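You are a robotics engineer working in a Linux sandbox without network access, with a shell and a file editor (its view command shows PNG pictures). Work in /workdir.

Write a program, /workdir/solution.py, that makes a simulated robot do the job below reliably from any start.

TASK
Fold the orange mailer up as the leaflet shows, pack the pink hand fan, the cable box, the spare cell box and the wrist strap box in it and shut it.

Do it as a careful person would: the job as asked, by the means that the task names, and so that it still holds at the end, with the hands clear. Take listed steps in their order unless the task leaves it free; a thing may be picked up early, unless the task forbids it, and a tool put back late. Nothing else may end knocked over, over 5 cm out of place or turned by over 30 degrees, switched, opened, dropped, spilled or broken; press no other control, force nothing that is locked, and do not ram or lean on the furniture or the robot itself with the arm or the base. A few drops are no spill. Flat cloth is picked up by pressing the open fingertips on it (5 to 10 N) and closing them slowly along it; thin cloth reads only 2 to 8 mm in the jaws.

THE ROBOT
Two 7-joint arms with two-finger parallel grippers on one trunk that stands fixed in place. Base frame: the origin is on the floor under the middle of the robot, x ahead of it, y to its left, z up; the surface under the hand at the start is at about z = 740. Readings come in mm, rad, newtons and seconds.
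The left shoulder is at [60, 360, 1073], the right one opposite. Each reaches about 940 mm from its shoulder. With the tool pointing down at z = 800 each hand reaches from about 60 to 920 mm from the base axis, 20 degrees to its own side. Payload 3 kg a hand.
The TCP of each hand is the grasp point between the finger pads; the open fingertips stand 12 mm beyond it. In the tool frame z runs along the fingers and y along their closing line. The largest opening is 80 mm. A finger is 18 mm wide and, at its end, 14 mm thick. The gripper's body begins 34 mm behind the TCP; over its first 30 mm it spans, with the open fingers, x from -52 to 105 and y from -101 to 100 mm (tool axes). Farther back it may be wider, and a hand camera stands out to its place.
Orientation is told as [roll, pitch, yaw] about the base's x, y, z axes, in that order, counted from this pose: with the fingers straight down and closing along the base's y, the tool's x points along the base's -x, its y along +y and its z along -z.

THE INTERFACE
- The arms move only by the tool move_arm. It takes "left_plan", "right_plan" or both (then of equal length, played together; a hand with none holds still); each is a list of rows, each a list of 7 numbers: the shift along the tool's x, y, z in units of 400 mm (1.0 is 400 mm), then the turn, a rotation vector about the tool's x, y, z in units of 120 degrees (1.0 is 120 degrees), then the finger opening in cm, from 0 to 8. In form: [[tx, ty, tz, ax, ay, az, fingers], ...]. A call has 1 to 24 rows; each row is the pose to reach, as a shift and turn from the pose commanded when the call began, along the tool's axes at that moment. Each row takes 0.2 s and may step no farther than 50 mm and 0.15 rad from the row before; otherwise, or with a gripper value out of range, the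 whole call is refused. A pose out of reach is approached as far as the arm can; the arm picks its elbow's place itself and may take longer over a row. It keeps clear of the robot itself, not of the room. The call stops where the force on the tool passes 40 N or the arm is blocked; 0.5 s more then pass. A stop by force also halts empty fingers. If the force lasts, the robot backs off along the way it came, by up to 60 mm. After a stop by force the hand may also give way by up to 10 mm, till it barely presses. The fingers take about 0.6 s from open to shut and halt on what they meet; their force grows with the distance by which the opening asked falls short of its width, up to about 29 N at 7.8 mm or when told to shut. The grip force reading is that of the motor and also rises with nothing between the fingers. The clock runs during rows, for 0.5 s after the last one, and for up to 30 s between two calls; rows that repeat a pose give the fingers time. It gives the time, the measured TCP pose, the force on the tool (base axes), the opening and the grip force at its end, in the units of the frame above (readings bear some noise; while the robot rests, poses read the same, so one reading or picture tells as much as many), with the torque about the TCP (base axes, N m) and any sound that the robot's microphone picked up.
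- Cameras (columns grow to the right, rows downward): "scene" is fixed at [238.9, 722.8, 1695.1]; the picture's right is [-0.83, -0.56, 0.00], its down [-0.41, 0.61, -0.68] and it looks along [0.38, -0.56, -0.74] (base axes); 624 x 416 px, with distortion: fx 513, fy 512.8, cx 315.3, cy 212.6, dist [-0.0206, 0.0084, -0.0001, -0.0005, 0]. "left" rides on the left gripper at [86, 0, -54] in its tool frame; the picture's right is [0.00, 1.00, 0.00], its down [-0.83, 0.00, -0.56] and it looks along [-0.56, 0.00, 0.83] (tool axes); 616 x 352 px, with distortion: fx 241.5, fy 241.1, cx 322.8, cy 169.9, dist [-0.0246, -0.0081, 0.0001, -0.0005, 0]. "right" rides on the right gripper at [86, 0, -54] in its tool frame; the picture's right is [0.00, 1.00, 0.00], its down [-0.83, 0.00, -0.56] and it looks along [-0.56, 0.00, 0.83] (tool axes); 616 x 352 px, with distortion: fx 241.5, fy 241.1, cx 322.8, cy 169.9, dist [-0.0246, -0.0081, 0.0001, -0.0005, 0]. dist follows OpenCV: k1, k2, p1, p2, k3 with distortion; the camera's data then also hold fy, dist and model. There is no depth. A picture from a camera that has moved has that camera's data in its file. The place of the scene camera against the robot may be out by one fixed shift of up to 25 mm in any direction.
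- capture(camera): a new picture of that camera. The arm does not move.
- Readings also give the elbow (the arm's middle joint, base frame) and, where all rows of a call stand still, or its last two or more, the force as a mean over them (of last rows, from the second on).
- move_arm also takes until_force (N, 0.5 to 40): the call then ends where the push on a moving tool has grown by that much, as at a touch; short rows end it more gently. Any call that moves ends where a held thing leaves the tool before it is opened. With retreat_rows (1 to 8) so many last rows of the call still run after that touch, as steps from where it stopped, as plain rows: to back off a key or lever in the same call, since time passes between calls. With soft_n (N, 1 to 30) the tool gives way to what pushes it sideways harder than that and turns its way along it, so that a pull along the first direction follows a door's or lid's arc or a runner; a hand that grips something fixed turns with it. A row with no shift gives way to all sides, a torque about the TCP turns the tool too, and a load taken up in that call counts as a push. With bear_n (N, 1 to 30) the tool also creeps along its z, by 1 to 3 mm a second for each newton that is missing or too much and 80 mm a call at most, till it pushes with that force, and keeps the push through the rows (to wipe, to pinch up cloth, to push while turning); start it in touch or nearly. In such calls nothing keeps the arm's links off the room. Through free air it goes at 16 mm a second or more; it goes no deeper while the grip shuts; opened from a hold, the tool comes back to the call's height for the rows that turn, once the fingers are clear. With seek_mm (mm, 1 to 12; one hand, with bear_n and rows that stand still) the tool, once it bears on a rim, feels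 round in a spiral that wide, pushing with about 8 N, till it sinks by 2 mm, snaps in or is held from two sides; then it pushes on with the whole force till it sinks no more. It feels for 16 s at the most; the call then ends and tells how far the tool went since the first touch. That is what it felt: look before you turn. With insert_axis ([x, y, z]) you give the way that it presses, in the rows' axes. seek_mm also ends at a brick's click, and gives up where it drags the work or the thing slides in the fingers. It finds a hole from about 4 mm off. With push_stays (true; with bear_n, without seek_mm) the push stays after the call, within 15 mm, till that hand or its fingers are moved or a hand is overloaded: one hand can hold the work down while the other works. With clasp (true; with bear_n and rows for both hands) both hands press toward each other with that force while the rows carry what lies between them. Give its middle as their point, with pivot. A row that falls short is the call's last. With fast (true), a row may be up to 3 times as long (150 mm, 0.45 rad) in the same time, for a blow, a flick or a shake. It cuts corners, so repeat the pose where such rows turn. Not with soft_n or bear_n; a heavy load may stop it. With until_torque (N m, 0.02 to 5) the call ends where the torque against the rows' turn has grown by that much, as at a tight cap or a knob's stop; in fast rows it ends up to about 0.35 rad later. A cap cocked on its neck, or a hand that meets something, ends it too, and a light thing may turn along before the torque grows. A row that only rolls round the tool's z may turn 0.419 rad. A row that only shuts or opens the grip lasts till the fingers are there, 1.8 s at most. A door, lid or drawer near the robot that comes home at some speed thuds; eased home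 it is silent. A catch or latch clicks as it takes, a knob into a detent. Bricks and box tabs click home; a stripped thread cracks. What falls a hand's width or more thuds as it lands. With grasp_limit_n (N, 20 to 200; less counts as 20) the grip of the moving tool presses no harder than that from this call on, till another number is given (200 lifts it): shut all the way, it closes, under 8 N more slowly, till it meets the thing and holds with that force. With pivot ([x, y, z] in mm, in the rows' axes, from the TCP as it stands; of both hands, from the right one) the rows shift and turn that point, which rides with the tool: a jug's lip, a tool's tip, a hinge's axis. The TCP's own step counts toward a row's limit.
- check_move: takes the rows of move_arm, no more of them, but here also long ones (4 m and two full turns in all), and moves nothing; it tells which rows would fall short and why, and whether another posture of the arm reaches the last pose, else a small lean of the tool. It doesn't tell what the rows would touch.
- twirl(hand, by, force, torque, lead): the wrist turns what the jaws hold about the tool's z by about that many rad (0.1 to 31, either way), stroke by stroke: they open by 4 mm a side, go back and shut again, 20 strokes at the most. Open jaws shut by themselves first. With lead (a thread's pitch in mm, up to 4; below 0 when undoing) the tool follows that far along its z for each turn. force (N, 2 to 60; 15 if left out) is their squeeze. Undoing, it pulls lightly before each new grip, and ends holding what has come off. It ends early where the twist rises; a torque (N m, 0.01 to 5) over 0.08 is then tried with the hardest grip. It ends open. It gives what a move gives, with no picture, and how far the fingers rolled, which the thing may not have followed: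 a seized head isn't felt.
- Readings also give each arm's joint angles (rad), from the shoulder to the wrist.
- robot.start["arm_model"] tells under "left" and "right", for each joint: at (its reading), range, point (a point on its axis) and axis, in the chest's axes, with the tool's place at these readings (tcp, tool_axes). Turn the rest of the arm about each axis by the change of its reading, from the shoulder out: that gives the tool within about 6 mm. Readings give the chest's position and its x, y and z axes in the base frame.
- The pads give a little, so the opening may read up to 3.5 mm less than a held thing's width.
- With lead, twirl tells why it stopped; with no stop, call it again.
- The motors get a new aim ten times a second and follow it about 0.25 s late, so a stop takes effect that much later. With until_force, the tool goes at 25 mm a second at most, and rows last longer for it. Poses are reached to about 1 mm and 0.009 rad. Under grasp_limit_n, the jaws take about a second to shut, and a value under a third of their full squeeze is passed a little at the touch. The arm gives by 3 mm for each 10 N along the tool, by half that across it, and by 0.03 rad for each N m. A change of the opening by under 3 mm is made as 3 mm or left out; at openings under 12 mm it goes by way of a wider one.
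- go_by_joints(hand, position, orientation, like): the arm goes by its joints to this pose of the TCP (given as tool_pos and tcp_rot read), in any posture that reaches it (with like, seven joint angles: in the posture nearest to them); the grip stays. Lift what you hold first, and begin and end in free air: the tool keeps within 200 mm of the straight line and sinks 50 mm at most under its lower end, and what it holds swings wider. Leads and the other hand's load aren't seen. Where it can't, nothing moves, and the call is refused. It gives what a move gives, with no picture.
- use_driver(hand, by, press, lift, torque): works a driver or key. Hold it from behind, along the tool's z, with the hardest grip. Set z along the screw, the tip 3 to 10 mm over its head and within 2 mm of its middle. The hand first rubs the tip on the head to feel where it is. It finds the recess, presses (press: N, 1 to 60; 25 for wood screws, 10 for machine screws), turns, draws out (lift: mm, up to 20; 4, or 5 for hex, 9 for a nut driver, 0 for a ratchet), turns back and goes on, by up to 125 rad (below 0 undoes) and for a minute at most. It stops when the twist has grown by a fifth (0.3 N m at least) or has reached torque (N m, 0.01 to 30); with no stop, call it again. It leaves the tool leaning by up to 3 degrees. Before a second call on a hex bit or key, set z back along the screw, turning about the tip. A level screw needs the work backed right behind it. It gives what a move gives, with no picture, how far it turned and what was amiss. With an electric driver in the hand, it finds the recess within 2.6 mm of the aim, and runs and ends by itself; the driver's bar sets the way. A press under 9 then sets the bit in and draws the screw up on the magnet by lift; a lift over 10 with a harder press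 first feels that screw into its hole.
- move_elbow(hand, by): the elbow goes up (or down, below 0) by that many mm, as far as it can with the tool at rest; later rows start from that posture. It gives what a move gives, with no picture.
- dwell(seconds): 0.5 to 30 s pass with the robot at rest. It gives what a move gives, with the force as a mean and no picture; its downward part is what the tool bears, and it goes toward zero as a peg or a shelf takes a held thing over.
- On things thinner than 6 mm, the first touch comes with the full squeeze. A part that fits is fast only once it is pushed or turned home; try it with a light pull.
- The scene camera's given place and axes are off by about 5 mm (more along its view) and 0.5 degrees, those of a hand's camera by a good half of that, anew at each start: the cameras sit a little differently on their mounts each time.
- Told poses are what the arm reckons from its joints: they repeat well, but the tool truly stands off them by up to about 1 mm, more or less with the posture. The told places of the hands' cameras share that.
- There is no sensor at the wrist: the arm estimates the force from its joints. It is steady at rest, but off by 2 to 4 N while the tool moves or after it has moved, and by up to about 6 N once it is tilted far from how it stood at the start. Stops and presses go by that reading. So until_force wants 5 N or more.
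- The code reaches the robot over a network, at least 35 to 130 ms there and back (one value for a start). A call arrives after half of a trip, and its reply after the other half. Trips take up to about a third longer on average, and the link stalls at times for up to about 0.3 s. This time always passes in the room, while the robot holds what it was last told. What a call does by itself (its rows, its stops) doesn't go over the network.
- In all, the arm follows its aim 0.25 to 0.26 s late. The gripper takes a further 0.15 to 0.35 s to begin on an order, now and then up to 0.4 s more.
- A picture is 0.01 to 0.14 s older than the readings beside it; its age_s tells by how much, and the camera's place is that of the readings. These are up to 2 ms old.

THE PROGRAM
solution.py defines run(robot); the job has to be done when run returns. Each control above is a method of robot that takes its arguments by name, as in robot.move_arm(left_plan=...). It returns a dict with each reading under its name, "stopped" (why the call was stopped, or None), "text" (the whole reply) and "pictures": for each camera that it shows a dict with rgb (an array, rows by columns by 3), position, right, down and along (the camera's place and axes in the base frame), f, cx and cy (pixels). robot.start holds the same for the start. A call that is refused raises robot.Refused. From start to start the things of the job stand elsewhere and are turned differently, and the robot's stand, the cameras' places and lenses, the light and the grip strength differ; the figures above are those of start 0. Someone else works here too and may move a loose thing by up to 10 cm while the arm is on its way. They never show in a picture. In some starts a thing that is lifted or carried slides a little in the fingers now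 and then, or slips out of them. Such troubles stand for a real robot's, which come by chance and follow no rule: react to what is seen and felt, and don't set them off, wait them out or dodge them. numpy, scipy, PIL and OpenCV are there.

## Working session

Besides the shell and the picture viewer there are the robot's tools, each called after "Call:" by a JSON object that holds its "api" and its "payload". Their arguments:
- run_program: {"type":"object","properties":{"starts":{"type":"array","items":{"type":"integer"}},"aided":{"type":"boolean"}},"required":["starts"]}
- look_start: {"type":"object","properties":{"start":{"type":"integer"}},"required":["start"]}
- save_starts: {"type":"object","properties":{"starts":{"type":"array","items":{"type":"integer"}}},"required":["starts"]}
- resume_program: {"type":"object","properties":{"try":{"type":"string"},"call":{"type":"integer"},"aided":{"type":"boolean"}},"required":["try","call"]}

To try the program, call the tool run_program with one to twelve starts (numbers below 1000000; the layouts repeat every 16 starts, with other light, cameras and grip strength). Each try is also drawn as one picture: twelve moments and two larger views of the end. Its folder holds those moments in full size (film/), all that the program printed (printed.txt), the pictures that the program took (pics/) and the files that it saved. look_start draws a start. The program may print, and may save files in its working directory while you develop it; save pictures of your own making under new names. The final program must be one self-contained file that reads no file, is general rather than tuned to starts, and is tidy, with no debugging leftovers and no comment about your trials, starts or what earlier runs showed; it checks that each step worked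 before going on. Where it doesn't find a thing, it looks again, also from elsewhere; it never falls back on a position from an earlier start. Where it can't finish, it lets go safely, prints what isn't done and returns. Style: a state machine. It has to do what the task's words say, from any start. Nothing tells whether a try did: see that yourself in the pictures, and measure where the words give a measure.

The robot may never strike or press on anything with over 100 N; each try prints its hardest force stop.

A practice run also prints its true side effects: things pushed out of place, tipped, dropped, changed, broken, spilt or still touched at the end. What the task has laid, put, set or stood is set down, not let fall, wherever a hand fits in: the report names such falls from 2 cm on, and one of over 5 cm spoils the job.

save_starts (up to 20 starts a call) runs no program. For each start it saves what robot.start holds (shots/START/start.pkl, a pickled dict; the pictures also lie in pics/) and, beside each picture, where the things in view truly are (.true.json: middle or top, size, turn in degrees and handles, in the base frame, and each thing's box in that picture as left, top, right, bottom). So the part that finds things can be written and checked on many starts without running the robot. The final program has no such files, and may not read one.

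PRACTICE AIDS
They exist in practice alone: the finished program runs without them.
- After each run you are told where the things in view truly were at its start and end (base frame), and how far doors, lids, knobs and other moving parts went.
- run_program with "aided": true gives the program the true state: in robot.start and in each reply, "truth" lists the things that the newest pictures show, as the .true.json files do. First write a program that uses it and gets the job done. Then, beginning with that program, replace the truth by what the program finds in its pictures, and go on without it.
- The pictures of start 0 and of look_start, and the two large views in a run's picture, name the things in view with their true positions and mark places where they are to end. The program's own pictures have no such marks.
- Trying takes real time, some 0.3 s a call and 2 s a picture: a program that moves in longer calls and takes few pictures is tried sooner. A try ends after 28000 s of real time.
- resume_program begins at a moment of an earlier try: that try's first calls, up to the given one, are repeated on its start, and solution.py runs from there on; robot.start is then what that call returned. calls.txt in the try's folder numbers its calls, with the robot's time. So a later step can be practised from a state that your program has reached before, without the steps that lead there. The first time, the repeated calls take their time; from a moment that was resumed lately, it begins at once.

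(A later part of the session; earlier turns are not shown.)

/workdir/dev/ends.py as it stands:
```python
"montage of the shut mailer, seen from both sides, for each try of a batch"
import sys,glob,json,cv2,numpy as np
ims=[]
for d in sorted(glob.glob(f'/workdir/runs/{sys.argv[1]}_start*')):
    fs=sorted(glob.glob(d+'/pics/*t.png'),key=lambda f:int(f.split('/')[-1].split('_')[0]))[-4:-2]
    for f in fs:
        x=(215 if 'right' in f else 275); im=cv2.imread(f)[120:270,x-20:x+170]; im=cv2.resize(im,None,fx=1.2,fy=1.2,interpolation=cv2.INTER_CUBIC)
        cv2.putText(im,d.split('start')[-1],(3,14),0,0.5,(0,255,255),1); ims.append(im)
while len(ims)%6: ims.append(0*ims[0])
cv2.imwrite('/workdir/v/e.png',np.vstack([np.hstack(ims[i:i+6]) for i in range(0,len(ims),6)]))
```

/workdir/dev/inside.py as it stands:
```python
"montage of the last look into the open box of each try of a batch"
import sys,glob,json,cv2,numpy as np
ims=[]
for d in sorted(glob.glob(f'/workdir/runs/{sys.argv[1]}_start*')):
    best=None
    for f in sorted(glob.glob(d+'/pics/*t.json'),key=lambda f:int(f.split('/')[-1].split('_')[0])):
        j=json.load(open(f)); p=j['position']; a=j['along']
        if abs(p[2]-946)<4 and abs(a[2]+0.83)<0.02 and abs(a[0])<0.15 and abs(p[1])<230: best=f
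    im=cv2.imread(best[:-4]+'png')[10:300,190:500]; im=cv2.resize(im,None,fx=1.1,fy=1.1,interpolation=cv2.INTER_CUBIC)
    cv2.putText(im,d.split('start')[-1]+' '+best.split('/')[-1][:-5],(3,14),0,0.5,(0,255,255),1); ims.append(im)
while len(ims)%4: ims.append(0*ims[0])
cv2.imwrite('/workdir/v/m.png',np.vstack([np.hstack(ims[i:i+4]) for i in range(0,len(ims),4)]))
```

Call:
{"api": "run_program", "payload": {"starts": [8001,8002,8003,8006,8007,8008,16004,16009,16012,16013,16005,16015]}}

```text
start 8001: the program ran to its end; ended at 997 s after 522 calls; force stops 0; side effects: none; picture: runs/088_start8001/film.png
truly, at the start (base frame, mm): orange mailer middle [543.0, -7.0, 741.0], turned -86.0 degrees; pink hand fan middle [473.0, 368.0, 765.0], turned 31.0 degrees; orange mailer inside top [547.0, -7.0, 743.0], turned -86.0 degrees; cable box middle [439.0, -328.0, 750.0], turned -8.0 degrees; spare cell box middle [602.0, -362.0, 752.0], turned 18.0 degrees; wrist strap box middle [810.0, -205.0, 749.0], turned 50.0 degrees; orange mailer left back ear middle [639.0, 141.0, 741.0], turned to 0.0 degrees (shut 90.0, open 0.0); orange mailer left lid wing middle [747.0, 136.0, 741.0], turned to 0.0 degrees (shut 90.0, open 0.0); orange mailer back wall middle [649.0, 0.0, 741.0], turned to -0.0 degrees (shut 90.0, open 0.0); orange mailer left outer wall middle [534.0, 144.0, 741.0], turned to 0.0 degrees (shut 90.0, open 0.0); orange mailer lid middle [754.0, 6.0, 741.0], turned to -0.0 degrees (shut 90.0, open 0.0); orange mailer left wall top middle [531.0, 185.0, 741.0], turned to 0.0 degrees (shut 90.0, open 0.0); orange mailer left inner wall middle [529.0, 225.0, 741.0], turned to 0.0 degrees (shut 90.0, open 0.0); orange mailer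 tuck flap middle [855.0, 12.0, 741.0], turned to -0.0 degrees (shut 90.0, open 0.0); orange mailer left front ear middle [429.0, 128.0, 741.0], turned to -0.0 degrees (shut 90.0, open 0.0); orange mailer right inner wall middle [557.0, -239.0, 741.0], turned to 0.0 degrees (shut 90.0, open 0.0)
truly, at the end (base frame, mm): orange mailer left wall top middle [512.0, 113.0, 817.0], turned to 90.0 degrees (shut 90.0, open 0.0); orange mailer right wall top middle [511.0, -107.0, 817.0], turned to 86.3 degrees (shut 90.0, open 0.0); orange mailer left outer wall middle [512.0, 117.0, 779.0], turned to 89.6 degrees (shut 90.0, open 0.0); orange mailer left lid wing middle [512.0, 106.0, 786.0], turned to 89.2 degrees (shut 90.0, open 0.0); orange mailer right outer wall middle [511.0, -110.0, 779.0], turned to 89.7 degrees (shut 90.0, open 0.0); orange mailer left inner wall middle [512.0, 110.0, 780.0], turned to 89.4 degrees (shut 90.0, open 0.0); orange mailer right inner wall middle [511.0, -103.0, 780.0], turned to 93.2 degrees (shut 90.0, open 0.0); orange mailer lid middle [512.0, 3.0, 814.0], turned to 91.2 degrees (shut 90.0, open 0.0); orange mailer front wall middle [442.0, 4.0, 779.0], turned to 89.3 degrees (shut 90.0, open 0.0); mailer leaflet middle [883.0, 412.0, 873.0], turned -86.0 degrees; orange bush middle [520.0, 626.0, 748.0], turned -91.0 degrees; blue cell middle [663.0, 626.0, 776.0], turned -93.0 degrees
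truly, parts that move: orange mailer left back ear turns from 90 (shut) to 0 (open) degrees: 0 at the start, -21.6 to 141.9 on the way, 89.6 at the end; orange mailer left lid wing turns from 90 (shut) to 0 (open) degrees: 0 at the start, 0 to 147.6 on the way, 89.2 at the end; orange mailer back wall turns from 90 (shut) to 0 (open) degrees: -0 at the start, -0 to 145.3 on the way, 90.8 at the end; orange mailer left outer wall turns from 90 (shut) to 0 (open) degrees: 0 at the start, -0.1 to 90.3 on the way, 89.6 at the end; orange mailer lid turns from 90 (shut) to 0 (open) degrees: -0 at the start, -1.5 to 91.2 on the way, 91.2 at the end; orange mailer left wall top turns from 90 (shut) to 0 (open) degrees: 0 at the start, 0 to 99.5 on the way, 90 at the end; orange mailer left inner wall turns from 90 (shut) to 0 (open) degrees: 0 at the start, 0 to 104.8 on the way, 89.4 at the end; orange mailer tuck flap turns from 90 (shut) to 0 (open) degrees: -0 at the start, -44.6 to 121.5 on the way, 88.5 at the end
Backing off: the edge slipped off the fingers

start 8002: the program ran to its end; ended at 940 s after 508 calls; force stops 0; side effects: none; picture: runs/088_start8002/film.png
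truly, at the start (base frame, mm): orange mailer middle [527.0, -2.0, 741.0], turned -83.0 degrees; pink hand fan middle [553.0, 292.0, 765.0], turned 5.0 degrees; orange mailer inside top [531.0, -2.0, 743.0], turned -83.0 degrees; cable box middle [605.0, -384.0, 750.0], turned 115.0 degrees; spare cell box middle [510.0, -324.0, 752.0], turned -164.0 degrees; wrist strap box middle [711.0, -302.0, 749.0], turned 172.0 degrees; orange mailer left outer wall middle [509.0, 148.0, 741.0], turned to 0.0 degrees (shut 90.0, open 0.0); orange mailer left front ear middle [405.0, 125.0, 741.0], turned to -0.0 degrees (shut 90.0, open 0.0); orange mailer front wall middle [422.0, -15.0, 741.0], turned to 0.0 degrees (shut 90.0, open 0.0); orange mailer right inner wall middle [556.0, -232.0, 741.0], turned to 0.0 degrees (shut 90.0, open 0.0); orange mailer left wall top middle [503.0, 188.0, 741.0], turned to 0.0 degrees (shut 90.0, open 0.0); orange mailer right wall top middle [551.0, -192.0, 741.0], turned to 0.0 degrees (shut 90.0, open 0.0); orange mailer left back ear middle [614.0, 151.0, 741.0], turned to 0.0 degrees (shut 90.0, open 0.0); orange mailer right outer wall middle [546.0, -152.0, 741.0], turned to 0.0 degrees (shut 90.0, open 0.0); orange mailer back wall middle [633.0, 11.0, 741.0], turned to -0.0 degrees (shut 90.0, open 0.0); orange mailer left inner wall middle [498.0, 228.0, 741.0], turned to 0.0 degrees (shut 90.0, open 0.0)
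truly, at the end (base frame, mm): orange mailer left wall top middle [503.0, 126.0, 817.0], turned to 89.9 degrees (shut 90.0, open 0.0); orange mailer right wall top middle [504.0, -95.0, 816.0], turned to 92.4 degrees (shut 90.0, open 0.0); orange mailer right outer wall middle [504.0, -98.0, 779.0], turned to 89.7 degrees (shut 90.0, open 0.0); orange mailer left outer wall middle [503.0, 129.0, 779.0], turned to 89.6 degrees (shut 90.0, open 0.0); orange mailer left lid wing middle [504.0, 118.0, 786.0], turned to 89.2 degrees (shut 90.0, open 0.0); orange mailer right inner wall middle [504.0, -91.0, 779.0], turned to 87.1 degrees (shut 90.0, open 0.0); orange mailer lid middle [504.0, 16.0, 814.0], turned to 91.1 degrees (shut 90.0, open 0.0); orange mailer front wall middle [434.0, 15.0, 779.0], turned to 89.3 degrees (shut 90.0, open 0.0); thumb nut middle [503.0, 625.0, 750.0], turned -85.0 degrees; orange bush middle [570.0, 626.0, 748.0], turned -91.0 degrees; blue cell middle [713.0, 626.0, 776.0], turned -93.0 degrees; mailer leaflet middle [908.0, 425.0, 873.0], turned -86.0 degrees
truly, parts that move: orange mailer left outer wall turns from 90 (shut) to 0 (open) degrees: 0 at the start, 0 to 90.3 on the way, 89.6 at the end; orange mailer left front ear turns from 90 (shut) to 0 (open) degrees: -0 at the start, -18.6 to 148.1 on the way, 89.6 at the end; orange mailer front wall turns from 90 (shut) to 0 (open) degrees: 0 at the start, 0 to 143.3 on the way, 89.3 at the end; orange mailer right inner wall turns from 90 (shut) to 0 (open) degrees: 0 at the start, 0 to 110.4 on the way, 87.1 at the end; orange mailer left wall top turns from 90 (shut) to 0 (open) degrees: 0 at the start, 0 to 99.4 on the way, 89.9 at the end; orange mailer right wall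 top turns from 90 (shut) to 0 (open) degrees: 0 at the start, 0 to 95.6 on the way, 92.4 at the end; orange mailer left back ear turns from 90 (shut) to 0 (open) degrees: 0 at the start, -22.3 to 141.8 on the way, 89.6 at the end; orange mailer right outer wall turns from 90 (shut) to 0 (open) degrees: 0 at the start, 0 to 90.3 on the way, 89.7 at the end

start 8003: the program ran to its end; ended at 1003 s after 508 calls; force stops 0; side effects: none; picture: runs/088_start8003/film.png
truly, at the start (base frame, mm): orange mailer middle [529.0, -70.0, 741.0], turned -80.0 degrees; pink hand fan middle [519.0, 318.0, 765.0], turned 23.0 degrees; orange mailer inside top [533.0, -69.0, 743.0], turned -80.0 degrees; cable box middle [405.0, -319.0, 750.0], turned 150.0 degrees; spare cell box middle [495.0, -412.0, 752.0], turned -121.0 degrees; wrist strap box middle [686.0, -330.0, 749.0], turned -100.0 degrees; orange mailer left wall top middle [495.0, 119.0, 741.0], turned to 0.0 degrees (shut 90.0, open 0.0); orange mailer left inner wall middle [488.0, 159.0, 741.0], turned to 0.0 degrees (shut 90.0, open 0.0); orange mailer left outer wall middle [502.0, 79.0, 741.0], turned to 0.0 degrees (shut 90.0, open 0.0); orange mailer left back ear middle [608.0, 88.0, 741.0], turned to 0.0 degrees (shut 90.0, open 0.0); orange mailer right front ear middle [451.0, -228.0, 741.0], turned to -0.0 degrees (shut 90.0, open 0.0); orange mailer right inner wall middle [571.0, -298.0, 741.0], turned to 0.0 degrees (shut 90.0, open 0.0); orange mailer right wall top middle [564.0, -258.0, 741.0], turned to 0.0 degrees (shut 90.0, open 0.0); orange mailer left front ear middle [401.0, 50.0, 741.0], turned to -0.0 degrees (shut 90.0, open 0.0); orange mailer left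 lid wing middle [715.0, 97.0, 741.0], turned to 0.0 degrees (shut 90.0, open 0.0); orange mailer right outer wall middle [557.0, -218.0, 741.0], turned to -0.0 degrees (shut 90.0, open 0.0)
truly, at the end (base frame, mm): orange mailer right wall top middle [510.0, -121.0, 817.0], turned to 88.7 degrees (shut 90.0, open 0.0); orange mailer left wall top middle [506.0, 100.0, 817.0], turned to 90.3 degrees (shut 90.0, open 0.0); orange mailer right outer wall middle [510.0, -124.0, 779.0], turned to 89.6 degrees (shut 90.0, open 0.0); orange mailer left outer wall middle [506.0, 103.0, 779.0], turned to 89.6 degrees (shut 90.0, open 0.0); orange mailer left lid wing middle [507.0, 92.0, 786.0], turned to 89.2 degrees (shut 90.0, open 0.0); orange mailer right inner wall middle [510.0, -117.0, 780.0], turned to 90.8 degrees (shut 90.0, open 0.0); orange mailer left inner wall middle [506.0, 96.0, 779.0], turned to 89.1 degrees (shut 90.0, open 0.0); mailer leaflet middle [829.0, 387.0, 873.0], turned -92.0 degrees; orange mailer lid middle [509.0, -10.0, 814.0], turned to 91.4 degrees (shut 90.0, open 0.0); blue cell middle [613.0, 576.0, 776.0], turned -93.0 degrees; orange bush middle [470.0, 576.0, 748.0], turned -91.0 degrees; orange mailer front wall middle [439.0, -11.0, 779.0], turned to 89.4 degrees (shut 90.0, open 0.0); thumb nut middle [403.0, 575.0, 750.0], turned -85.0 degrees; blue cell middle [613.0, 644.0, 776.0], turned -85.0 degrees; speed knob middle [542.0, 646.0, 751.0], turned -96.0 degrees; orange bush middle [473.0, 647.0, 748.0], turned -91.0 degrees
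truly, parts that move: orange mailer left wall top turns from 90 (shut) to 0 (open) degrees: 0 at the start, 0 to 99.4 on the way, 90.3 at the end; orange mailer left inner wall turns from 90 (shut) to 0 (open) degrees: 0 at the start, 0 to 108.2 on the way, 89.1 at the end; orange mailer left outer wall turns from 90 (shut) to 0 (open) degrees: 0 at the start, 0 to 90.3 on the way, 89.6 at the end; orange mailer left back ear turns from 90 (shut) to 0 (open) degrees: 0 at the start, -23.1 to 142.5 on the way, 89.6 at the end; orange mailer right front ear turns from 90 (shut) to 0 (open) degrees: -0 at the start, -21.6 to 147.3 on the way, 89.6 at the end; orange mailer right inner wall turns from 90 (shut) to 0 (open) degrees: 0 at the start, 0 to 111.2 on the way, 90.8 at the end; orange mailer right wall top turns from 90 (shut) to 0 (open) degrees: 0 at the start, 0 to 89.9 on the way, 88.7 at the end; orange mailer left front ear turns from 90 (shut) to 0 (open) degrees: -0 at the start, -21.6 to 146.7 on the way, 89.6 at the end

start 8006: the program ran to its end; ended at 1089 s after 574 calls; force stops 1, the hardest at 40 N; side effects: none; picture: runs/088_start8006/film.png
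truly, at the start (base frame, mm): orange mailer middle [535.0, -44.0, 741.0], turned -117.0 degrees; pink hand fan middle [511.0, 289.0, 765.0], turned -20.0 degrees; orange mailer inside top [539.0, -46.0, 743.0], turned -117.0 degrees; cable box middle [484.0, -512.0, 750.0], turned 135.0 degrees; spare cell box middle [584.0, -453.0, 752.0], turned 48.0 degrees; wrist strap box middle [388.0, -394.0, 749.0], turned -59.0 degrees; orange mailer left outer wall middle [604.0, 91.0, 741.0], turned to 0.0 degrees (shut 90.0, open 0.0); orange mailer left wall top middle [622.0, 127.0, 741.0], turned to 0.0 degrees (shut 90.0, open 0.0); orange mailer left inner wall middle [640.0, 163.0, 741.0], turned to 0.0 degrees (shut 90.0, open 0.0); orange mailer left back ear middle [693.0, 34.0, 741.0], turned to 0.0 degrees (shut 90.0, open 0.0); orange mailer left front ear middle [505.0, 130.0, 741.0], turned to -0.0 degrees (shut 90.0, open 0.0); orange mailer right inner wall middle [430.0, -251.0, 741.0], turned to 0.0 degrees (shut 90.0, open 0.0); orange mailer right back ear middle [565.0, -218.0, 741.0], turned to 0.0 degrees (shut 90.0, open 0.0); orange mailer right wall top middle [448.0, -215.0, 741.0], turned to 0.0 degrees (shut 90.0, open 0.0); orange mailer back wall middle [630.0, -92.0, 741.0], turned to -0.0 degrees (shut 90.0, open 0.0); orange mailer front wall middle [440.0, 4.0, 741.0], turned to 0.0 degrees (shut 90.0, open 0.0)
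truly, at the end (base frame, mm): orange mailer right wall top middle [497.0, -110.0, 817.0], turned to 89.1 degrees (shut 90.0, open 0.0); orange mailer left wall top middle [499.0, 110.0, 817.0], turned to 89.7 degrees (shut 90.0, open 0.0); orange mailer right outer wall middle [497.0, -114.0, 779.0], turned to 89.6 degrees (shut 90.0, open 0.0); orange mailer left outer wall middle [499.0, 114.0, 779.0], turned to 89.6 degrees (shut 90.0, open 0.0); orange mailer left lid wing middle [499.0, 102.0, 786.0], turned to 89.2 degrees (shut 90.0, open 0.0); orange mailer left inner wall middle [499.0, 106.0, 780.0], turned to 89.8 degrees (shut 90.0, open 0.0); orange mailer lid middle [499.0, 0.0, 814.0], turned to 91.2 degrees (shut 90.0, open 0.0); orange bush middle [520.0, 576.0, 748.0], turned -91.0 degrees; thumb nut middle [453.0, 575.0, 750.0], turned -85.0 degrees; blue cell middle [663.0, 576.0, 776.0], turned -93.0 degrees; orange mailer front wall middle [428.0, 0.0, 779.0], turned to 89.4 degrees (shut 90.0, open 0.0); mailer leaflet middle [880.0, 382.0, 873.0], turned -79.0 degrees; orange bush middle [523.0, 647.0, 748.0], turned -91.0 degrees; thumb nut middle [455.0, 647.0, 750.0], turned -92.0 degrees; speed knob middle [593.0, 646.0, 751.0], turned -96.0 degrees; blue cell middle [663.0, 644.0, 776.0], turned -85.0 degrees
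truly, parts that move: orange mailer left outer wall turns from 90 (shut) to 0 (open) degrees: 0 at the start, 0 to 90.3 on the way, 89.6 at the end; orange mailer left wall top turns from 90 (shut) to 0 (open) degrees: 0 at the start, 0 to 99.5 on the way, 89.7 at the end; orange mailer left inner wall turns from 90 (shut) to 0 (open) degrees: 0 at the start, 0 to 110.3 on the way, 89.8 at the end; orange mailer left back ear turns from 90 (shut) to 0 (open) degrees: 0 at the start, -24.4 to 143 on the way, 89.6 at the end; orange mailer left front ear turns from 90 (shut) to 0 (open) degrees: -0 at the start, -20.6 to 145.9 on the way, 89.6 at the end; orange mailer right inner wall turns from 90 (shut) to 0 (open) degrees: 0 at the start, 0 to 111 on the way, 90.3 at the end; orange mailer right back ear turns from 90 (shut) to 0 (open) degrees: 0 at the start, -24.4 to 140.1 on the way, 89.6 at the end; orange mailer right wall top turns from 90 (shut) to 0 (open) degrees: 0 at the start, 0 to 89.4 on the way, 89.1 at the end
Backing off: the edge slipped off the fingers
Backing off: stopped in row 9 (right hand): the force on the tool passed its limit at 40 N (the readings are from after the stop); the commanded pose is now the measured one

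start 8007: the program ran to its end; ended at 986 s after 497 calls; force stops 0; side effects: none; picture: runs/088_start8007/film.png
truly, at the start (base frame, mm): orange mailer middle [437.0, -15.0, 741.0], turned -116.0 degrees; pink hand fan middle [506.0, 347.0, 765.0], turned 24.0 degrees; orange mailer inside top [440.0, -17.0, 743.0], turned -116.0 degrees; cable box middle [532.0, -436.0, 750.0], turned 131.0 degrees; spare cell box middle [432.0, -381.0, 752.0], turned -42.0 degrees; wrist strap box middle [533.0, -353.0, 749.0], turned -120.0 degrees; orange mailer right lid wing middle [569.0, -226.0, 741.0], turned to 0.0 degrees (shut 90.0, open 0.0); orange mailer right back ear middle [468.0, -188.0, 741.0], turned to 0.0 degrees (shut 90.0, open 0.0); orange mailer left wall top middle [522.0, 157.0, 741.0], turned to 0.0 degrees (shut 90.0, open 0.0); orange mailer left inner wall middle [540.0, 193.0, 741.0], turned to 0.0 degrees (shut 90.0, open 0.0); orange mailer left back ear middle [594.0, 65.0, 741.0], turned to 0.0 degrees (shut 90.0, open 0.0); orange mailer left outer wall middle [504.0, 120.0, 741.0], turned to 0.0 degrees (shut 90.0, open 0.0); orange mailer right inner wall middle [334.0, -223.0, 741.0], turned to 0.0 degrees (shut 90.0, open 0.0); orange mailer left lid wing middle [685.0, 8.0, 741.0], turned to 0.0 degrees (shut 90.0, open 0.0); orange mailer right wall top middle [352.0, -187.0, 741.0], turned to 0.0 degrees (shut 90.0, open 0.0); orange mailer right outer wall middle [370.0, -150.0, 741.0], turned to -0.0 degrees (shut 90.0, open 0.0)
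truly, at the end (base frame, mm): orange mailer right wall top middle [441.0, -112.0, 817.0], turned to 89.1 degrees (shut 90.0, open 0.0); orange mailer left wall top middle [444.0, 108.0, 816.0], turned to 93.1 degrees (shut 90.0, open 0.0); orange mailer right outer wall middle [441.0, -116.0, 779.0], turned to 89.6 degrees (shut 90.0, open 0.0); orange mailer left outer wall middle [444.0, 112.0, 779.0], turned to 89.7 degrees (shut 90.0, open 0.0); orange mailer left lid wing middle [445.0, 100.0, 786.0], turned to 89.2 degrees (shut 90.0, open 0.0); orange mailer right inner wall middle [441.0, -108.0, 780.0], turned to 90.3 degrees (shut 90.0, open 0.0); orange mailer left inner wall middle [444.0, 104.0, 779.0], turned to 86.4 degrees (shut 90.0, open 0.0); mailer leaflet middle [734.0, 422.0, 873.0], turned -87.0 degrees; orange mailer lid middle [443.0, -2.0, 814.0], turned to 91.4 degrees (shut 90.0, open 0.0); orange mailer back wall middle [511.0, -3.0, 779.0], turned to 90.6 degrees (shut 90.0, open 0.0); orange mailer tuck flap middle [376.0, -1.0, 778.0], turned to 88.3 degrees (shut 90.0, open 0.0); orange mailer front wall middle [373.0, -1.0, 779.0], turned to 89.3 degrees (shut 90.0, open 0.0); blue cell middle [563.0, 626.0, 776.0], turned -93.0 degrees
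truly, parts that move: orange mailer right lid wing turns from 90 (shut) to 0 (open) degrees: 0 at the start, 0 to 144.3 on the way, 89.2 at the end; orange mailer right back ear turns from 90 (shut) to 0 (open) degrees: 0 at the start, -22.3 to 142 on the way, 89.6 at the end; orange mailer left wall top turns from 90 (shut) to 0 (open) degrees: 0 at the start, 0 to 99.6 on the way, 93.1 at the end; orange mailer left inner wall turns from 90 (shut) to 0 (open) degrees: 0 at the start, 0 to 108.4 on the way, 86.4 at the end; orange mailer left back ear turns from 90 (shut) to 0 (open) degrees: 0 at the start, -22.3 to 142.6 on the way, 89.6 at the end; orange mailer left outer wall turns from 90 (shut) to 0 (open) degrees: 0 at the start, -0.3 to 90.3 on the way, 89.7 at the end; orange mailer right inner wall turns from 90 (shut) to 0 (open) degrees: 0 at the start, -0.1 to 109.5 on the way, 90.3 at the end; orange mailer left lid wing turns from 90 (shut) to 0 (open) degrees: 0 at the start, 0 to 144.5 on the way, 89.2 at the end

start 8008: the program ran to its end; ended at 1045 s after 566 calls; force stops 2, the hardest at 64 N; side effects: spare cell box was let fall 3 cm into its place; picture: runs/088_start8008/film.png
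truly, at the start (base frame, mm): orange mailer middle [449.0, -10.0, 741.0], turned -107.0 degrees; pink hand fan middle [357.0, 358.0, 765.0], turned 38.0 degrees; orange mailer inside top [453.0, -12.0, 743.0], turned -107.0 degrees; cable box middle [349.0, -369.0, 750.0], turned -157.0 degrees; spare cell box middle [522.0, -360.0, 752.0], turned 44.0 degrees; wrist strap box middle [585.0, -467.0, 749.0], turned 107.0 degrees; orange mailer left outer wall middle [492.0, 134.0, 741.0], turned to 0.0 degrees (shut 90.0, open 0.0); orange mailer left back ear middle [590.0, 95.0, 741.0], turned to 0.0 degrees (shut 90.0, open 0.0); orange mailer back wall middle [551.0, -41.0, 741.0], turned to -0.0 degrees (shut 90.0, open 0.0); orange mailer left wall top middle [504.0, 173.0, 741.0], turned to 0.0 degrees (shut 90.0, open 0.0); orange mailer left front ear middle [389.0, 155.0, 741.0], turned to -0.0 degrees (shut 90.0, open 0.0); orange mailer front wall middle [347.0, 20.0, 741.0], turned to 0.0 degrees (shut 90.0, open 0.0); orange mailer left inner wall middle [516.0, 212.0, 741.0], turned to 0.0 degrees (shut 90.0, open 0.0); orange mailer left lid wing middle [690.0, 53.0, 741.0], turned to 0.0 degrees (shut 90.0, open 0.0); orange mailer lid middle [651.0, -71.0, 741.0], turned to -0.0 degrees (shut 90.0, open 0.0); orange mailer right outer wall middle [405.0, -155.0, 741.0], turned to -0.0 degrees (shut 90.0, open 0.0)
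truly, at the end (base frame, mm): orange mailer right wall top middle [474.0, -122.0, 817.0], turned to 80.3 degrees (shut 90.0, open 0.0); orange mailer left wall top middle [483.0, 98.0, 816.0], turned to 90.7 degrees (shut 90.0, open 0.0); orange mailer right outer wall middle [474.0, -125.0, 779.0], turned to 89.7 degrees (shut 90.0, open 0.0); orange mailer left outer wall middle [483.0, 102.0, 779.0], turned to 89.6 degrees (shut 90.0, open 0.0); orange mailer right inner wall middle [475.0, -118.0, 781.0], turned to 99.1 degrees (shut 90.0, open 0.0); orange mailer left inner wall middle [483.0, 94.0, 779.0], turned to 88.7 degrees (shut 90.0, open 0.0); mailer leaflet middle [784.0, 399.0, 873.0], turned -78.0 degrees; orange mailer lid middle [479.0, -12.0, 814.0], turned to 91.2 degrees (shut 90.0, open 0.0); orange mailer front wall middle [409.0, -9.0, 779.0], turned to 89.3 degrees (shut 90.0, open 0.0); blue cell middle [563.0, 626.0, 776.0], turned -93.0 degrees; orange bush middle [420.0, 626.0, 748.0], turned -91.0 degrees; thumb nut middle [353.0, 625.0, 750.0], turned -85.0 degrees
truly, parts that move: orange mailer left outer wall turns from 90 (shut) to 0 (open) degrees: 0 at the start, 0 to 90.3 on the way, 89.6 at the end; orange mailer left back ear turns from 90 (shut) to 0 (open) degrees: 0 at the start, -22 to 141.5 on the way, 89.6 at the end; orange mailer back wall turns from 90 (shut) to 0 (open) degrees: -0 at the start, -0 to 145.5 on the way, 90.8 at the end; orange mailer left wall top turns from 90 (shut) to 0 (open) degrees: 0 at the start, 0 to 99.5 on the way, 90.7 at the end; orange mailer left front ear turns from 90 (shut) to 0 (open) degrees: -0 at the start, -23.4 to 146.1 on the way, 89.6 at the end; orange mailer front wall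 turns from 90 (shut) to 0 (open) degrees: 0 at the start, 0 to 145 on the way, 89.3 at the end; orange mailer left inner wall turns from 90 (shut) to 0 (open) degrees: 0 at the start, 0 to 109.9 on the way, 88.7 at the end; orange mailer left lid wing turns from 90 (shut) to 0 (open) degrees: 0 at the start, 0 to 142.8 on the way, 89.2 at the end
Backing off: stopped in row 7 (right hand): the force on the tool passed its limit at 43 N (the readings are from after the stop); the commanded pose is now the measured one
Backing off: stopped in row 3 (right hand): the force on the tool passed its limit at 64 N (the readings are from after the stop); the commanded pose is now the measured one

start 16004: the program ran to its end; ended at 1116 s after 616 calls; force stops 3, the hardest at 40 N; side effects: none; picture: runs/088_start16004/film.png
truly, at the start (base frame, mm): orange mailer middle [568.0, -195.0, 741.0], turned 26.0 degrees; pink hand fan middle [511.0, 243.0, 765.0], turned -5.0 degrees; orange mailer inside top [566.0, -192.0, 743.0], turned 26.0 degrees; cable box middle [355.0, -462.0, 750.0], turned -136.0 degrees; spare cell box middle [483.0, -420.0, 752.0], turned 161.0 degrees; wrist strap box middle [550.0, -507.0, 749.0], turned -84.0 degrees; orange mailer right back ear middle [649.0, -39.0, 741.0], turned to 0.0 degrees (shut 90.0, open 0.0); orange mailer right lid wing middle [593.0, 53.0, 741.0], turned to 0.0 degrees (shut 90.0, open 0.0); orange mailer right wall top middle [741.0, -112.0, 741.0], turned to 0.0 degrees (shut 90.0, open 0.0); orange mailer right outer wall middle [704.0, -130.0, 741.0], turned to 0.0 degrees (shut 90.0, open 0.0); orange mailer right inner wall middle [777.0, -94.0, 741.0], turned to 0.0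 degrees (shut 90.0, open 0.0); orange mailer left front ear middle [486.0, -351.0, 741.0], turned to -0.0 degrees (shut 90.0, open 0.0); orange mailer back wall middle [521.0, -99.0, 741.0], turned to -0.0 degrees (shut 90.0, open 0.0); orange mailer lid middle [476.0, -5.0, 741.0], turned to 0.0 degrees (shut 90.0, open 0.0); orange mailer left inner wall middle [359.0, -296.0, 741.0], turned to 0.0 degrees (shut 90.0, open 0.0); orange mailer left wall top middle [395.0, -279.0, 741.0], turned to 0.0 degrees (shut 90.0, open 0.0)
truly, at the end (base frame, mm): orange mailer left wall top middle [447.0, 37.0, 816.0], turned to 92.4 degrees (shut 90.0, open 0.0); orange mailer right wall top middle [441.0, -183.0, 817.0], turned to 88.8 degrees (shut 90.0, open 0.0); orange mailer left outer wall middle [447.0, 41.0, 779.0], turned to 89.7 degrees (shut 90.0, open 0.0); orange mailer right outer wall middle [441.0, -186.0, 779.0], turned to 89.6 degrees (shut 90.0, open 0.0); orange mailer left lid wing middle [447.0, 29.0, 786.0], turned to 89.2 degrees (shut 90.0, open 0.0); orange mailer left inner wall middle [447.0, 33.0, 779.0], turned to 87.0 degrees (shut 90.0, open 0.0); orange mailer right inner wall middle [442.0, -179.0, 780.0], turned to 90.7 degrees (shut 90.0, open 0.0); mailer leaflet middle [778.0, 336.0, 873.0], turned -100.0 degrees; orange mailer lid middle [445.0, -73.0, 814.0], turned to 91.2 degrees (shut 90.0, open 0.0); orange mailer front wall middle [375.0, -71.0, 779.0], turned to 89.3 degrees (shut 90.0, open 0.0); blue cell middle [563.0, 576.0, 776.0], turned -93.0 degrees
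truly, parts that move: orange mailer right back ear turns from 90 (shut) to 0 (open) degrees: 0 at the start, -22.5 to 143.5 on the way, 89.6 at the end; orange mailer right lid wing turns from 90 (shut) to 0 (open) degrees: 0 at the start, 0 to 144.3 on the way, 89.2 at the end; orange mailer right wall top turns from 90 (shut) to 0 (open) degrees: 0 at the start, 0 to 90.3 on the way, 88.8 at the end; orange mailer right outer wall turns from 90 (shut) to 0 (open) degrees: 0 at the start, 0 to 90.3 on the way, 89.6 at the end; orange mailer right inner wall turns from 90 (shut) to 0 (open) degrees: 0 at the start, 0 to 109.4 on the way, 90.7 at the end; orange mailer left front ear turns from 90 (shut) to 0 (open) degrees: -0 at the start, -22.9 to 145.8 on the way, 89.6 at the end; orange mailer back wall turns from 90 (shut) to 0 (open) degrees: -0 at the start, -0 to 145.7 on the way, 90.8 at the end; orange mailer lid turns from 90 (shut) to 0 (open) degrees: 0 at the start, -1.6 to 91.2 on the way, 91.2 at the end
Backing off: stopped in row 5 (right hand): the held thing left the tool; the commanded pose is now the measured one
Backing off: stopped in row 2 (left hand): the force on the tool passed its limit at 40 N (the readings are from after the stop); the commanded pose is now the measured one
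Backing off: stopped in row 5 (left hand): the force on the tool passed its limit at 40 N (the readings are from after the stop); the commanded pose is now the measured one

start 16009: the program ran to its end; ended at 1000 s after 517 calls; force stops 1, the hardest at 40 N; side effects: none; picture: runs/088_start16009/film.png
truly, at the start (base frame, mm): orange mailer middle [528.0, -112.0, 741.0], turned 47.0 degrees; pink hand fan middle [613.0, 361.0, 765.0], turned 32.0 degrees; orange mailer inside top [526.0, -110.0, 743.0], turned 47.0 degrees; cable box middle [598.0, -365.0, 750.0], turned 81.0 degrees; spare cell box middle [684.0, -410.0, 752.0], turned 109.0 degrees; wrist strap box middle [705.0, -336.0, 749.0], turned -9.0 degrees; orange mailer left front ear middle [509.0, -288.0, 741.0], turned to -0.0 degrees (shut 90.0, open 0.0); orange mailer right inner wall middle [687.0, 58.0, 741.0], turned to 0.0 degrees (shut 90.0, open 0.0); orange mailer right wall top middle [659.0, 28.0, 741.0], turned to 0.0 degrees (shut 90.0, open 0.0); orange mailer right outer wall middle [631.0, -2.0, 741.0], turned to -0.0 degrees (shut 90.0, open 0.0); orange mailer left wall top middle [398.0, -253.0, 741.0], turned to 0.0 degrees (shut 90.0, open 0.0); orange mailer front wall middle [606.0, -185.0, 741.0], turned to 0.0 degrees (shut 90.0, open 0.0); orange mailer left outer wall middle [426.0, -223.0, 741.0], turned to 0.0 degrees (shut 90.0, open 0.0); orange mailer left inner wall middle [370.0, -282.0, 741.0], turned to 0.0 degrees (shut 90.0, open 0.0); orange mailer right front ear middle [702.0, -80.0, 741.0], turned to -0.0 degrees (shut 90.0, open 0.0); orange mailer right back ear middle [548.0, 63.0, 741.0], turned to 0.0 degrees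 (shut 90.0, open 0.0)
truly, at the end (base frame, mm): orange mailer right wall top middle [477.0, -163.0, 817.0], turned to 89.9 degrees (shut 90.0, open 0.0); orange mailer left wall top middle [477.0, 58.0, 816.0], turned to 92.0 degrees (shut 90.0, open 0.0); orange mailer left outer wall middle [477.0, 61.0, 779.0], turned to 89.7 degrees (shut 90.0, open 0.0); orange mailer right outer wall middle [477.0, -166.0, 779.0], turned to 89.6 degrees (shut 90.0, open 0.0); orange mailer left lid wing middle [478.0, 50.0, 786.0], turned to 89.0 degrees (shut 90.0, open 0.0); orange mailer left inner wall middle [477.0, 54.0, 779.0], turned to 87.6 degrees (shut 90.0, open 0.0); orange mailer right inner wall middle [477.0, -159.0, 780.0], turned to 89.6 degrees (shut 90.0, open 0.0); orange mailer lid middle [478.0, -53.0, 814.0], turned to 91.3 degrees (shut 90.0, open 0.0); orange mailer front wall middle [408.0, -53.0, 779.0], turned to 89.4 degrees (shut 90.0, open 0.0); mailer leaflet middle [881.0, 347.0, 873.0], turned -99.0 degrees
truly, parts that move: orange mailer left front ear turns from 90 (shut) to 0 (open) degrees: -0 at the start, -22.5 to 146.4 on the way, 89.6 at the end; orange mailer right inner wall turns from 90 (shut) to 0 (open) degrees: 0 at the start, 0 to 105.2 on the way, 89.6 at the end; orange mailer right wall top turns from 90 (shut) to 0 (open) degrees: 0 at the start, 0 to 90.3 on the way, 89.9 at the end; orange mailer right outer wall turns from 90 (shut) to 0 (open) degrees: -0 at the start, -0 to 90.3 on the way, 89.6 at the end; orange mailer left wall top turns from 90 (shut) to 0 (open) degrees: 0 at the start, 0 to 99.3 on the way, 92 at the end; orange mailer front wall turns from 90 (shut) to 0 (open) degrees: 0 at the start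, 0 to 144.7 on the way, 89.4 at the end; orange mailer left outer wall turns from 90 (shut) to 0 (open) degrees: 0 at the start, 0 to 90.2 on the way, 89.7 at the end; orange mailer left inner wall turns from 90 (shut) to 0 (open) degrees: 0 at the start, 0 to 108.8 on the way, 87.6 at the end
Backing off: stopped in row 3 (left hand): the force on the tool passed its limit at 40 N (the readings are from after the stop); the commanded pose is now the measured one

start 16012: the program ran to its end; ended at 1210 s after 724 calls; force stops 3, the hardest at 66 N; side effects: none; picture: runs/088_start16012/film.png
truly, at the start (base frame, mm): orange mailer middle [598.0, 13.0, 741.0], turned -32.0 degrees; pink hand fan middle [634.0, 424.0, 765.0], turned 5.0 degrees; orange mailer inside top [600.0, 17.0, 743.0], turned -32.0 degrees; cable box middle [476.0, -212.0, 750.0], turned 137.0 degrees; spare cell box middle [567.0, -235.0, 752.0], turned 168.0 degrees; wrist strap box middle [692.0, -299.0, 749.0], turned -134.0 degrees; orange mailer right front ear middle [663.0, -150.0, 741.0], turned to -0.0 degrees (shut 90.0, open 0.0); orange mailer left back ear middle [533.0, 177.0, 741.0], turned to 0.0 degrees (shut 90.0, open 0.0); orange mailer left outer wall middle [469.0, 93.0, 741.0], turned to -0.0 degrees (shut 90.0, open 0.0); orange mailer left wall top middle [434.0, 114.0, 741.0], turned to 0.0 degrees (shut 90.0, open 0.0); orange mailer left inner wall middle [400.0, 135.0, 741.0], turned to 0.0 degrees (shut 90.0, open 0.0); orange mailer left lid wing middle [598.0, 263.0, 741.0], turned to 0.0 degrees (shut 90.0, open 0.0); orange mailer back wall middle [654.0, 104.0, 741.0], turned to -0.0 degrees (shut 90.0, open 0.0);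 orange mailer right wall top middle [761.0, -88.0, 741.0], turned to 0.0 degrees (shut 90.0, open 0.0); orange mailer front wall middle [542.0, -77.0, 741.0], turned to 0.0 degrees (shut 90.0, open 0.0); orange mailer right outer wall middle [726.0, -66.0, 741.0], turned to 0.0 degrees (shut 90.0, open 0.0)
truly, at the end (base frame, mm): orange mailer right wall top middle [499.0, -110.0, 817.0], turned to 88.7 degrees (shut 90.0, open 0.0); orange mailer left wall top middle [493.0, 111.0, 817.0], turned to 89.8 degrees (shut 90.0, open 0.0); orange mailer right outer wall middle [499.0, -113.0, 779.0], turned to 89.6 degrees (shut 90.0, open 0.0); orange mailer left outer wall middle [493.0, 114.0, 779.0], turned to 89.6 degrees (shut 90.0, open 0.0); orange mailer right inner wall middle [499.0, -106.0, 780.0], turned to 90.7 degrees (shut 90.0, open 0.0); orange mailer left lid wing middle [494.0, 103.0, 786.0], turned to 89.2 degrees (shut 90.0, open 0.0); orange mailer left inner wall middle [493.0, 107.0, 780.0], turned to 89.7 degrees (shut 90.0, open 0.0); orange mailer lid middle [497.0, 1.0, 814.0], turned to 91.1 degrees (shut 90.0, open 0.0); orange mailer front wall middle [427.0, -1.0, 779.0], turned to 89.3 degrees (shut 90.0, open 0.0)
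truly, parts that move: orange mailer right front ear turns from 90 (shut) to 0 (open) degrees: -0 at the start, -18.8 to 148.6 on the way, 89.6 at the end; orange mailer left back ear turns from 90 (shut) to 0 (open) degrees: 0 at the start, -23 to 141 on the way, 89.6 at the end; orange mailer left outer wall turns from 90 (shut) to 0 (open) degrees: -0 at the start, -0.1 to 90.3 on the way, 89.6 at the end; orange mailer left wall top turns from 90 (shut) to 0 (open) degrees: 0 at the start, -0.1 to 99.2 on the way, 89.8 at the end; orange mailer left inner wall turns from 90 (shut) to 0 (open) degrees: 0 at the start, 0 to 106.6 on the way, 89.7 at the end; orange mailer left lid wing turns from 90 (shut) to 0 (open) degrees: 0 at the start, 0 to 143 on the way, 89.2 at the end; orange mailer back wall turns from 90 (shut) to 0 (open) degrees: -0 at the start, -0 to 145.9 on the way, 90.8 at the end; orange mailer right wall top turns from 90 (shut) to 0 (open) degrees: 0 at the start, -0.1 to 89.1 on the way, 88.7 at the end
Backing off: stopped in row 6 (right hand): the force on the tool passed its limit at 51 N (the readings are from after the stop); the commanded pose is now the measured one
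Backing off: stopped in row 6 (right hand): the force on the tool passed its limit at 66 N (the readings are from after the stop); the commanded pose is now the measured one
Backing off: stopped in row 17 (right hand): the held thing left the tool; the commanded pose is now the measured one
Backing off: stopped in row 5 (right hand): the held thing left the tool; the commanded pose is now the measured one
Backing off: stopped in row 16 (right hand): the held thing left the tool; the commanded pose is now the measured one

start 16013: the program ran to its end; ended at 964 s after 513 calls; force stops 0; side effects: none; picture: runs/088_start16013/film.png
truly, at the start (base frame, mm): orange mailer middle [695.0, -172.0, 741.0], turned 66.0 degrees; pink hand fan middle [522.0, 263.0, 765.0], turned -37.0 degrees; orange mailer inside top [692.0, -170.0, 743.0], turned 66.0 degrees; cable box middle [438.0, -464.0, 750.0], turned -165.0 degrees; spare cell box middle [740.0, -499.0, 752.0], turned -100.0 degrees; wrist strap box middle [646.0, -516.0, 749.0], turned 93.0 degrees; orange mailer right back ear middle [656.0, 0.0, 741.0], turned to 0.0 degrees (shut 90.0, open 0.0); orange mailer right wall top middle [772.0, 4.0, 741.0], turned to 0.0 degrees (shut 90.0, open 0.0); orange mailer right outer wall middle [756.0, -34.0, 741.0], turned to 0.0 degrees (shut 90.0, open 0.0); orange mailer right inner wall middle [788.0, 41.0, 741.0], turned to 0.0 degrees (shut 90.0, open 0.0); orange mailer right lid wing middle [553.0, 33.0, 741.0], turned to 0.0 degrees (shut 90.0, open 0.0); orange mailer left inner wall middle [602.0, -385.0, 741.0], turned to 0.0 degrees (shut 90.0, open 0.0); orange mailer back wall middle [598.0, -129.0, 741.0], turned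 to -0.0 degrees (shut 90.0, open 0.0); orange mailer left wall top middle [618.0, -348.0, 741.0], turned to 0.0 degrees (shut 90.0, open 0.0); orange mailer lid middle [502.0, -87.0, 741.0], turned to 0.0 degrees (shut 90.0, open 0.0); orange mailer left back ear middle [542.0, -259.0, 741.0], turned to 0.0 degrees (shut 90.0, open 0.0)
truly, at the end (base frame, mm): orange mailer right wall top middle [500.0, -139.0, 817.0], turned to 89.8 degrees (shut 90.0, open 0.0); orange mailer left wall top middle [494.0, 81.0, 817.0], turned to 90.1 degrees (shut 90.0, open 0.0); orange mailer right outer wall middle [501.0, -142.0, 779.0], turned to 89.6 degrees (shut 90.0, open 0.0); orange mailer left outer wall middle [494.0, 85.0, 779.0], turned to 89.6 degrees (shut 90.0, open 0.0); orange mailer right inner wall middle [500.0, -135.0, 780.0], turned to 89.7 degrees (shut 90.0, open 0.0); orange mailer left lid wing middle [496.0, 73.0, 786.0], turned to 89.2 degrees (shut 90.0, open 0.0); orange mailer left inner wall middle [494.0, 77.0, 779.0], turned to 89.3 degrees (shut 90.0, open 0.0); orange mailer lid middle [498.0, -29.0, 814.0], turned to 91.4 degrees (shut 90.0, open 0.0); orange mailer back wall middle [566.0, -27.0, 779.0], turned to 90.5 degrees (shut 90.0, open 0.0); orange mailer tuck flap middle [431.0, -31.0, 778.0], turned to 88.2 degrees (shut 90.0, open 0.0); orange mailer front wall middle [428.0, -31.0, 779.0], turned to 89.4 degrees (shut 90.0, open 0.0); blue cell middle [663.0, 576.0, 776.0], turned -93.0 degrees; mailer leaflet middle [917.0, 332.0, 873.0], turned -88.0 degrees
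truly, parts that move: orange mailer right back ear turns from 90 (shut) to 0 (open) degrees: 0 at the start, -24.2 to 142.1 on the way, 89.6 at the end; orange mailer right wall top turns from 90 (shut) to 0 (open) degrees: 0 at the start, 0 to 91.1 on the way, 89.8 at the end; orange mailer right outer wall turns from 90 (shut) to 0 (open) degrees: 0 at the start, 0 to 90.3 on the way, 89.6 at the end; orange mailer right inner wall turns from 90 (shut) to 0 (open) degrees: 0 at the start, 0 to 107.2 on the way, 89.7 at the end; orange mailer right lid wing turns from 90 (shut) to 0 (open) degrees: 0 at the start, 0 to 145.3 on the way, 89.2 at the end; orange mailer left inner wall turns from 90 (shut) to 0 (open) degrees: 0 at the start, 0 to 109.3 on the way, 89.3 at the end; orange mailer back wall turns from 90 (shut) to 0 (open) degrees: -0 at the start, -0 to 146.3 on the way, 90.5 at the end; orange mailer left wall top turns from 90 (shut) to 0 (open) degrees: 0 at the start, 0 to 99.6 on the way, 90.1 at the end

start 16005: the program ran to its end; ended at 1032 s after 550 calls; force stops 1, the hardest at 45 N; side effects: none; picture: runs/088_start16005/film.png
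truly, at the start (base frame, mm): orange mailer middle [456.0, -127.0, 741.0], turned -53.0 degrees; pink hand fan middle [479.0, 262.0, 765.0], turned -13.0 degrees; orange mailer inside top [460.0, -124.0, 743.0], turned -53.0 degrees; cable box middle [478.0, -395.0, 750.0], turned 32.0 degrees; spare cell box middle [384.0, -424.0, 752.0], turned 145.0 degrees; wrist strap box middle [610.0, -498.0, 749.0], turned -165.0 degrees; orange mailer lid middle [626.0, 0.0, 741.0], turned to -0.0 degrees (shut 90.0, open 0.0); orange mailer back wall middle [542.0, -63.0, 741.0], turned to -0.0 degrees (shut 90.0, open 0.0); orange mailer left lid wing middle [549.0, 105.0, 741.0], turned to 0.0 degrees (shut 90.0, open 0.0); orange mailer tuck flap middle [707.0, 60.0, 741.0], turned to -0.0 degrees (shut 90.0, open 0.0); orange mailer left back ear middle [456.0, 50.0, 741.0], turned to 0.0 degrees (shut 90.0, open 0.0); orange mailer right lid wing middle [705.0, -104.0, 741.0], turned to 0.0 degrees (shut 90.0, open 0.0); orange mailer right back ear middle [625.0, -177.0, 741.0], turned to 0.0 degrees (shut 90.0, open 0.0); orange mailer left outer wall middle [366.0, -6.0, 741.0], turned to -0.0 degrees (shut 90.0, open 0.0); orange mailer right outer wall middle [547.0, -248.0, 741.0], turned to -0.0 degrees (shut 90.0, open 0.0); orange mailer left wall top middle [342.0, 27.0, 741.0], turned to 0.0 degrees (shut 90.0, open 0.0)
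truly, at the end (base frame, mm): orange mailer right wall top middle [504.0, -121.0, 817.0], turned to 84.0 degrees (shut 90.0, open 0.0); orange mailer left wall top middle [505.0, 100.0, 816.0], turned to 93.4 degrees (shut 90.0, open 0.0); orange mailer right outer wall middle [504.0, -124.0, 779.0], turned to 89.7 degrees (shut 90.0, open 0.0); orange mailer left outer wall middle [505.0, 103.0, 779.0], turned to 89.7 degrees (shut 90.0, open 0.0); orange mailer right inner wall middle [504.0, -117.0, 780.0], turned to 95.5 degrees (shut 90.0, open 0.0); orange mailer left inner wall middle [505.0, 96.0, 779.0], turned to 86.1 degrees (shut 90.0, open 0.0); mailer leaflet middle [809.0, 394.0, 873.0], turned -87.0 degrees; orange mailer lid middle [505.0, -10.0, 814.0], turned to 91.2 degrees (shut 90.0, open 0.0); blue cell middle [613.0, 576.0, 776.0], turned -93.0 degrees; orange bush middle [470.0, 576.0, 748.0], turned -91.0 degrees; orange mailer front wall middle [435.0, -10.0, 779.0], turned to 89.3 degrees (shut 90.0, open 0.0); blue cell middle [613.0, 644.0, 776.0], turned -85.0 degrees
truly, parts that move: orange mailer lid turns from 90 (shut) to 0 (open) degrees: -0 at the start, -1.7 to 91.3 on the way, 91.2 at the end; orange mailer back wall turns from 90 (shut) to 0 (open) degrees: -0 at the start, -0 to 145.1 on the way, 90.8 at the end; orange mailer left lid wing turns from 90 (shut) to 0 (open) degrees: 0 at the start, 0 to 144.2 on the way, 89.2 at the end; orange mailer tuck flap turns from 90 (shut) to 0 (open) degrees: -0 at the start, -44.2 to 123.2 on the way, 88.5 at the end; orange mailer left back ear turns from 90 (shut) to 0 (open) degrees: 0 at the start, -20.8 to 140.7 on the way, 89.6 at the end; orange mailer right lid wing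 turns from 90 (shut) to 0 (open) degrees: 0 at the start, 0 to 144.5 on the way, 89.3 at the end; orange mailer right back ear turns from 90 (shut) to 0 (open) degrees: 0 at the start, -20.8 to 141.3 on the way, 89.6 at the end; orange mailer left outer wall turns from 90 (shut) to 0 (open) degrees: -0 at the start, -0 to 90.3 on the way, 89.7 at the end
Backing off: the edge slipped off the fingers

start 16015: the program ran to its end; ended at 1070 s after 557 calls; force stops 3, the hardest at 43 N; side effects: none; picture: runs/088_start16015/film.png
truly, at the start (base frame, mm): orange mailer middle [503.0, -149.0, 741.0], turned -70.0 degrees; pink hand fan middle [370.0, 306.0, 765.0], turned 25.0 degrees; orange mailer inside top [507.0, -148.0, 743.0], turned -70.0 degrees; cable box middle [517.0, -534.0, 750.0], turned 19.0 degrees; spare cell box middle [410.0, -437.0, 752.0], turned -143.0 degrees; wrist strap box middle [590.0, -476.0, 749.0], turned -78.0 degrees; orange mailer right front ear middle [454.0, -319.0, 741.0], turned to -0.0 degrees (shut 90.0, open 0.0); orange mailer right inner wall middle [585.0, -367.0, 741.0], turned to 0.0 degrees (shut 90.0, open 0.0); orange mailer right wall top middle [571.0, -329.0, 741.0], turned to 0.0 degrees (shut 90.0, open 0.0); orange mailer right outer wall middle [556.0, -291.0, 741.0], turned to 0.0 degrees (shut 90.0, open 0.0); orange mailer back wall middle [603.0, -112.0, 741.0], turned to -0.0 degrees (shut 90.0, open 0.0); orange mailer left back ear middle [553.0, 20.0, 741.0], turned to 0.0 degrees (shut 90.0, open 0.0); orange mailer left lid wing middle [657.0, 47.0, 741.0], turned to 0.0 degrees (shut 90.0, open 0.0); orange mailer lid middle [702.0, -75.0, 741.0], turned to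 0.0 degrees (shut 90.0, open 0.0); orange mailer left outer wall middle [451.0, -8.0, 741.0], turned to 0.0 degrees (shut 90.0, open 0.0); orange mailer left wall top middle [436.0, 30.0, 741.0], turned to 0.0 degrees (shut 90.0, open 0.0)
truly, at the end (base frame, mm): orange mailer right wall top middle [451.0, -148.0, 817.0], turned to 89.2 degrees (shut 90.0, open 0.0); orange mailer left wall top middle [448.0, 72.0, 817.0], turned to 90.1 degrees (shut 90.0, open 0.0); orange mailer right outer wall middle [451.0, -152.0, 779.0], turned to 89.6 degrees (shut 90.0, open 0.0); orange mailer left outer wall middle [448.0, 75.0, 779.0], turned to 89.6 degrees (shut 90.0, open 0.0); orange mailer right inner wall middle [451.0, -145.0, 780.0], turned to 90.2 degrees (shut 90.0, open 0.0); orange mailer left inner wall middle [449.0, 68.0, 779.0], turned to 89.4 degrees (shut 90.0, open 0.0); mailer leaflet middle [754.0, 358.0, 873.0], turned -89.0 degrees; orange mailer lid middle [450.0, -38.0, 814.0], turned to 91.2 degrees (shut 90.0, open 0.0); blue cell middle [563.0, 576.0, 776.0], turned -93.0 degrees; orange mailer tuck flap middle [383.0, -39.0, 778.0], turned to 88.4 degrees (shut 90.0, open 0.0); orange mailer front wall middle [380.0, -39.0, 779.0], turned to 89.3 degrees (shut 90.0, open 0.0); blue cell middle [563.0, 644.0, 776.0], turned -85.0 degrees
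truly, parts that move: orange mailer right front ear turns from 90 (shut) to 0 (open) degrees: -0 at the start, -19.9 to 147.8 on the way, 89.6 at the end; orange mailer right inner wall turns from 90 (shut) to 0 (open) degrees: 0 at the start, 0 to 106.7 on the way, 90.2 at the end; orange mailer right wall top turns from 90 (shut) to 0 (open) degrees: 0 at the start, 0 to 90.5 on the way, 89.2 at the end; orange mailer right outer wall turns from 90 (shut) to 0 (open) degrees: 0 at the start, 0 to 90.3 on the way, 89.6 at the end; orange mailer back wall turns from 90 (shut) to 0 (open) degrees: -0 at the start, -0 to 145.7 on the way, 90.7 at the end; orange mailer left back ear turns from 90 (shut) to 0 (open) degrees: 0 at the start, -22.6 to 140.7 on the way, 89.6 at the end; orange mailer left lid wing turns from 90 (shut) to 0 (open) degrees: 0 at the start, 0 to 143 on the way, 89.2 at the end; orange mailer lid turns from 90 (shut) to 0 (open) degrees: 0 at the start, -1.6 to 91.3 on the way, 91.2 at the end
Backing off: stopped in row 5 (left hand): the force on the tool passed its limit at 40 N (the readings are from after the stop); the commanded pose is now the measured one
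Backing off: stopped in row 4 (left hand): the force on the tool passed its limit at 40 N (the readings are from after the stop); the commanded pose is now the measured one
```

```bash
cd /workdir; python dev/inside.py 088; python dev/ends.py 088
```

```text
(no output)
```

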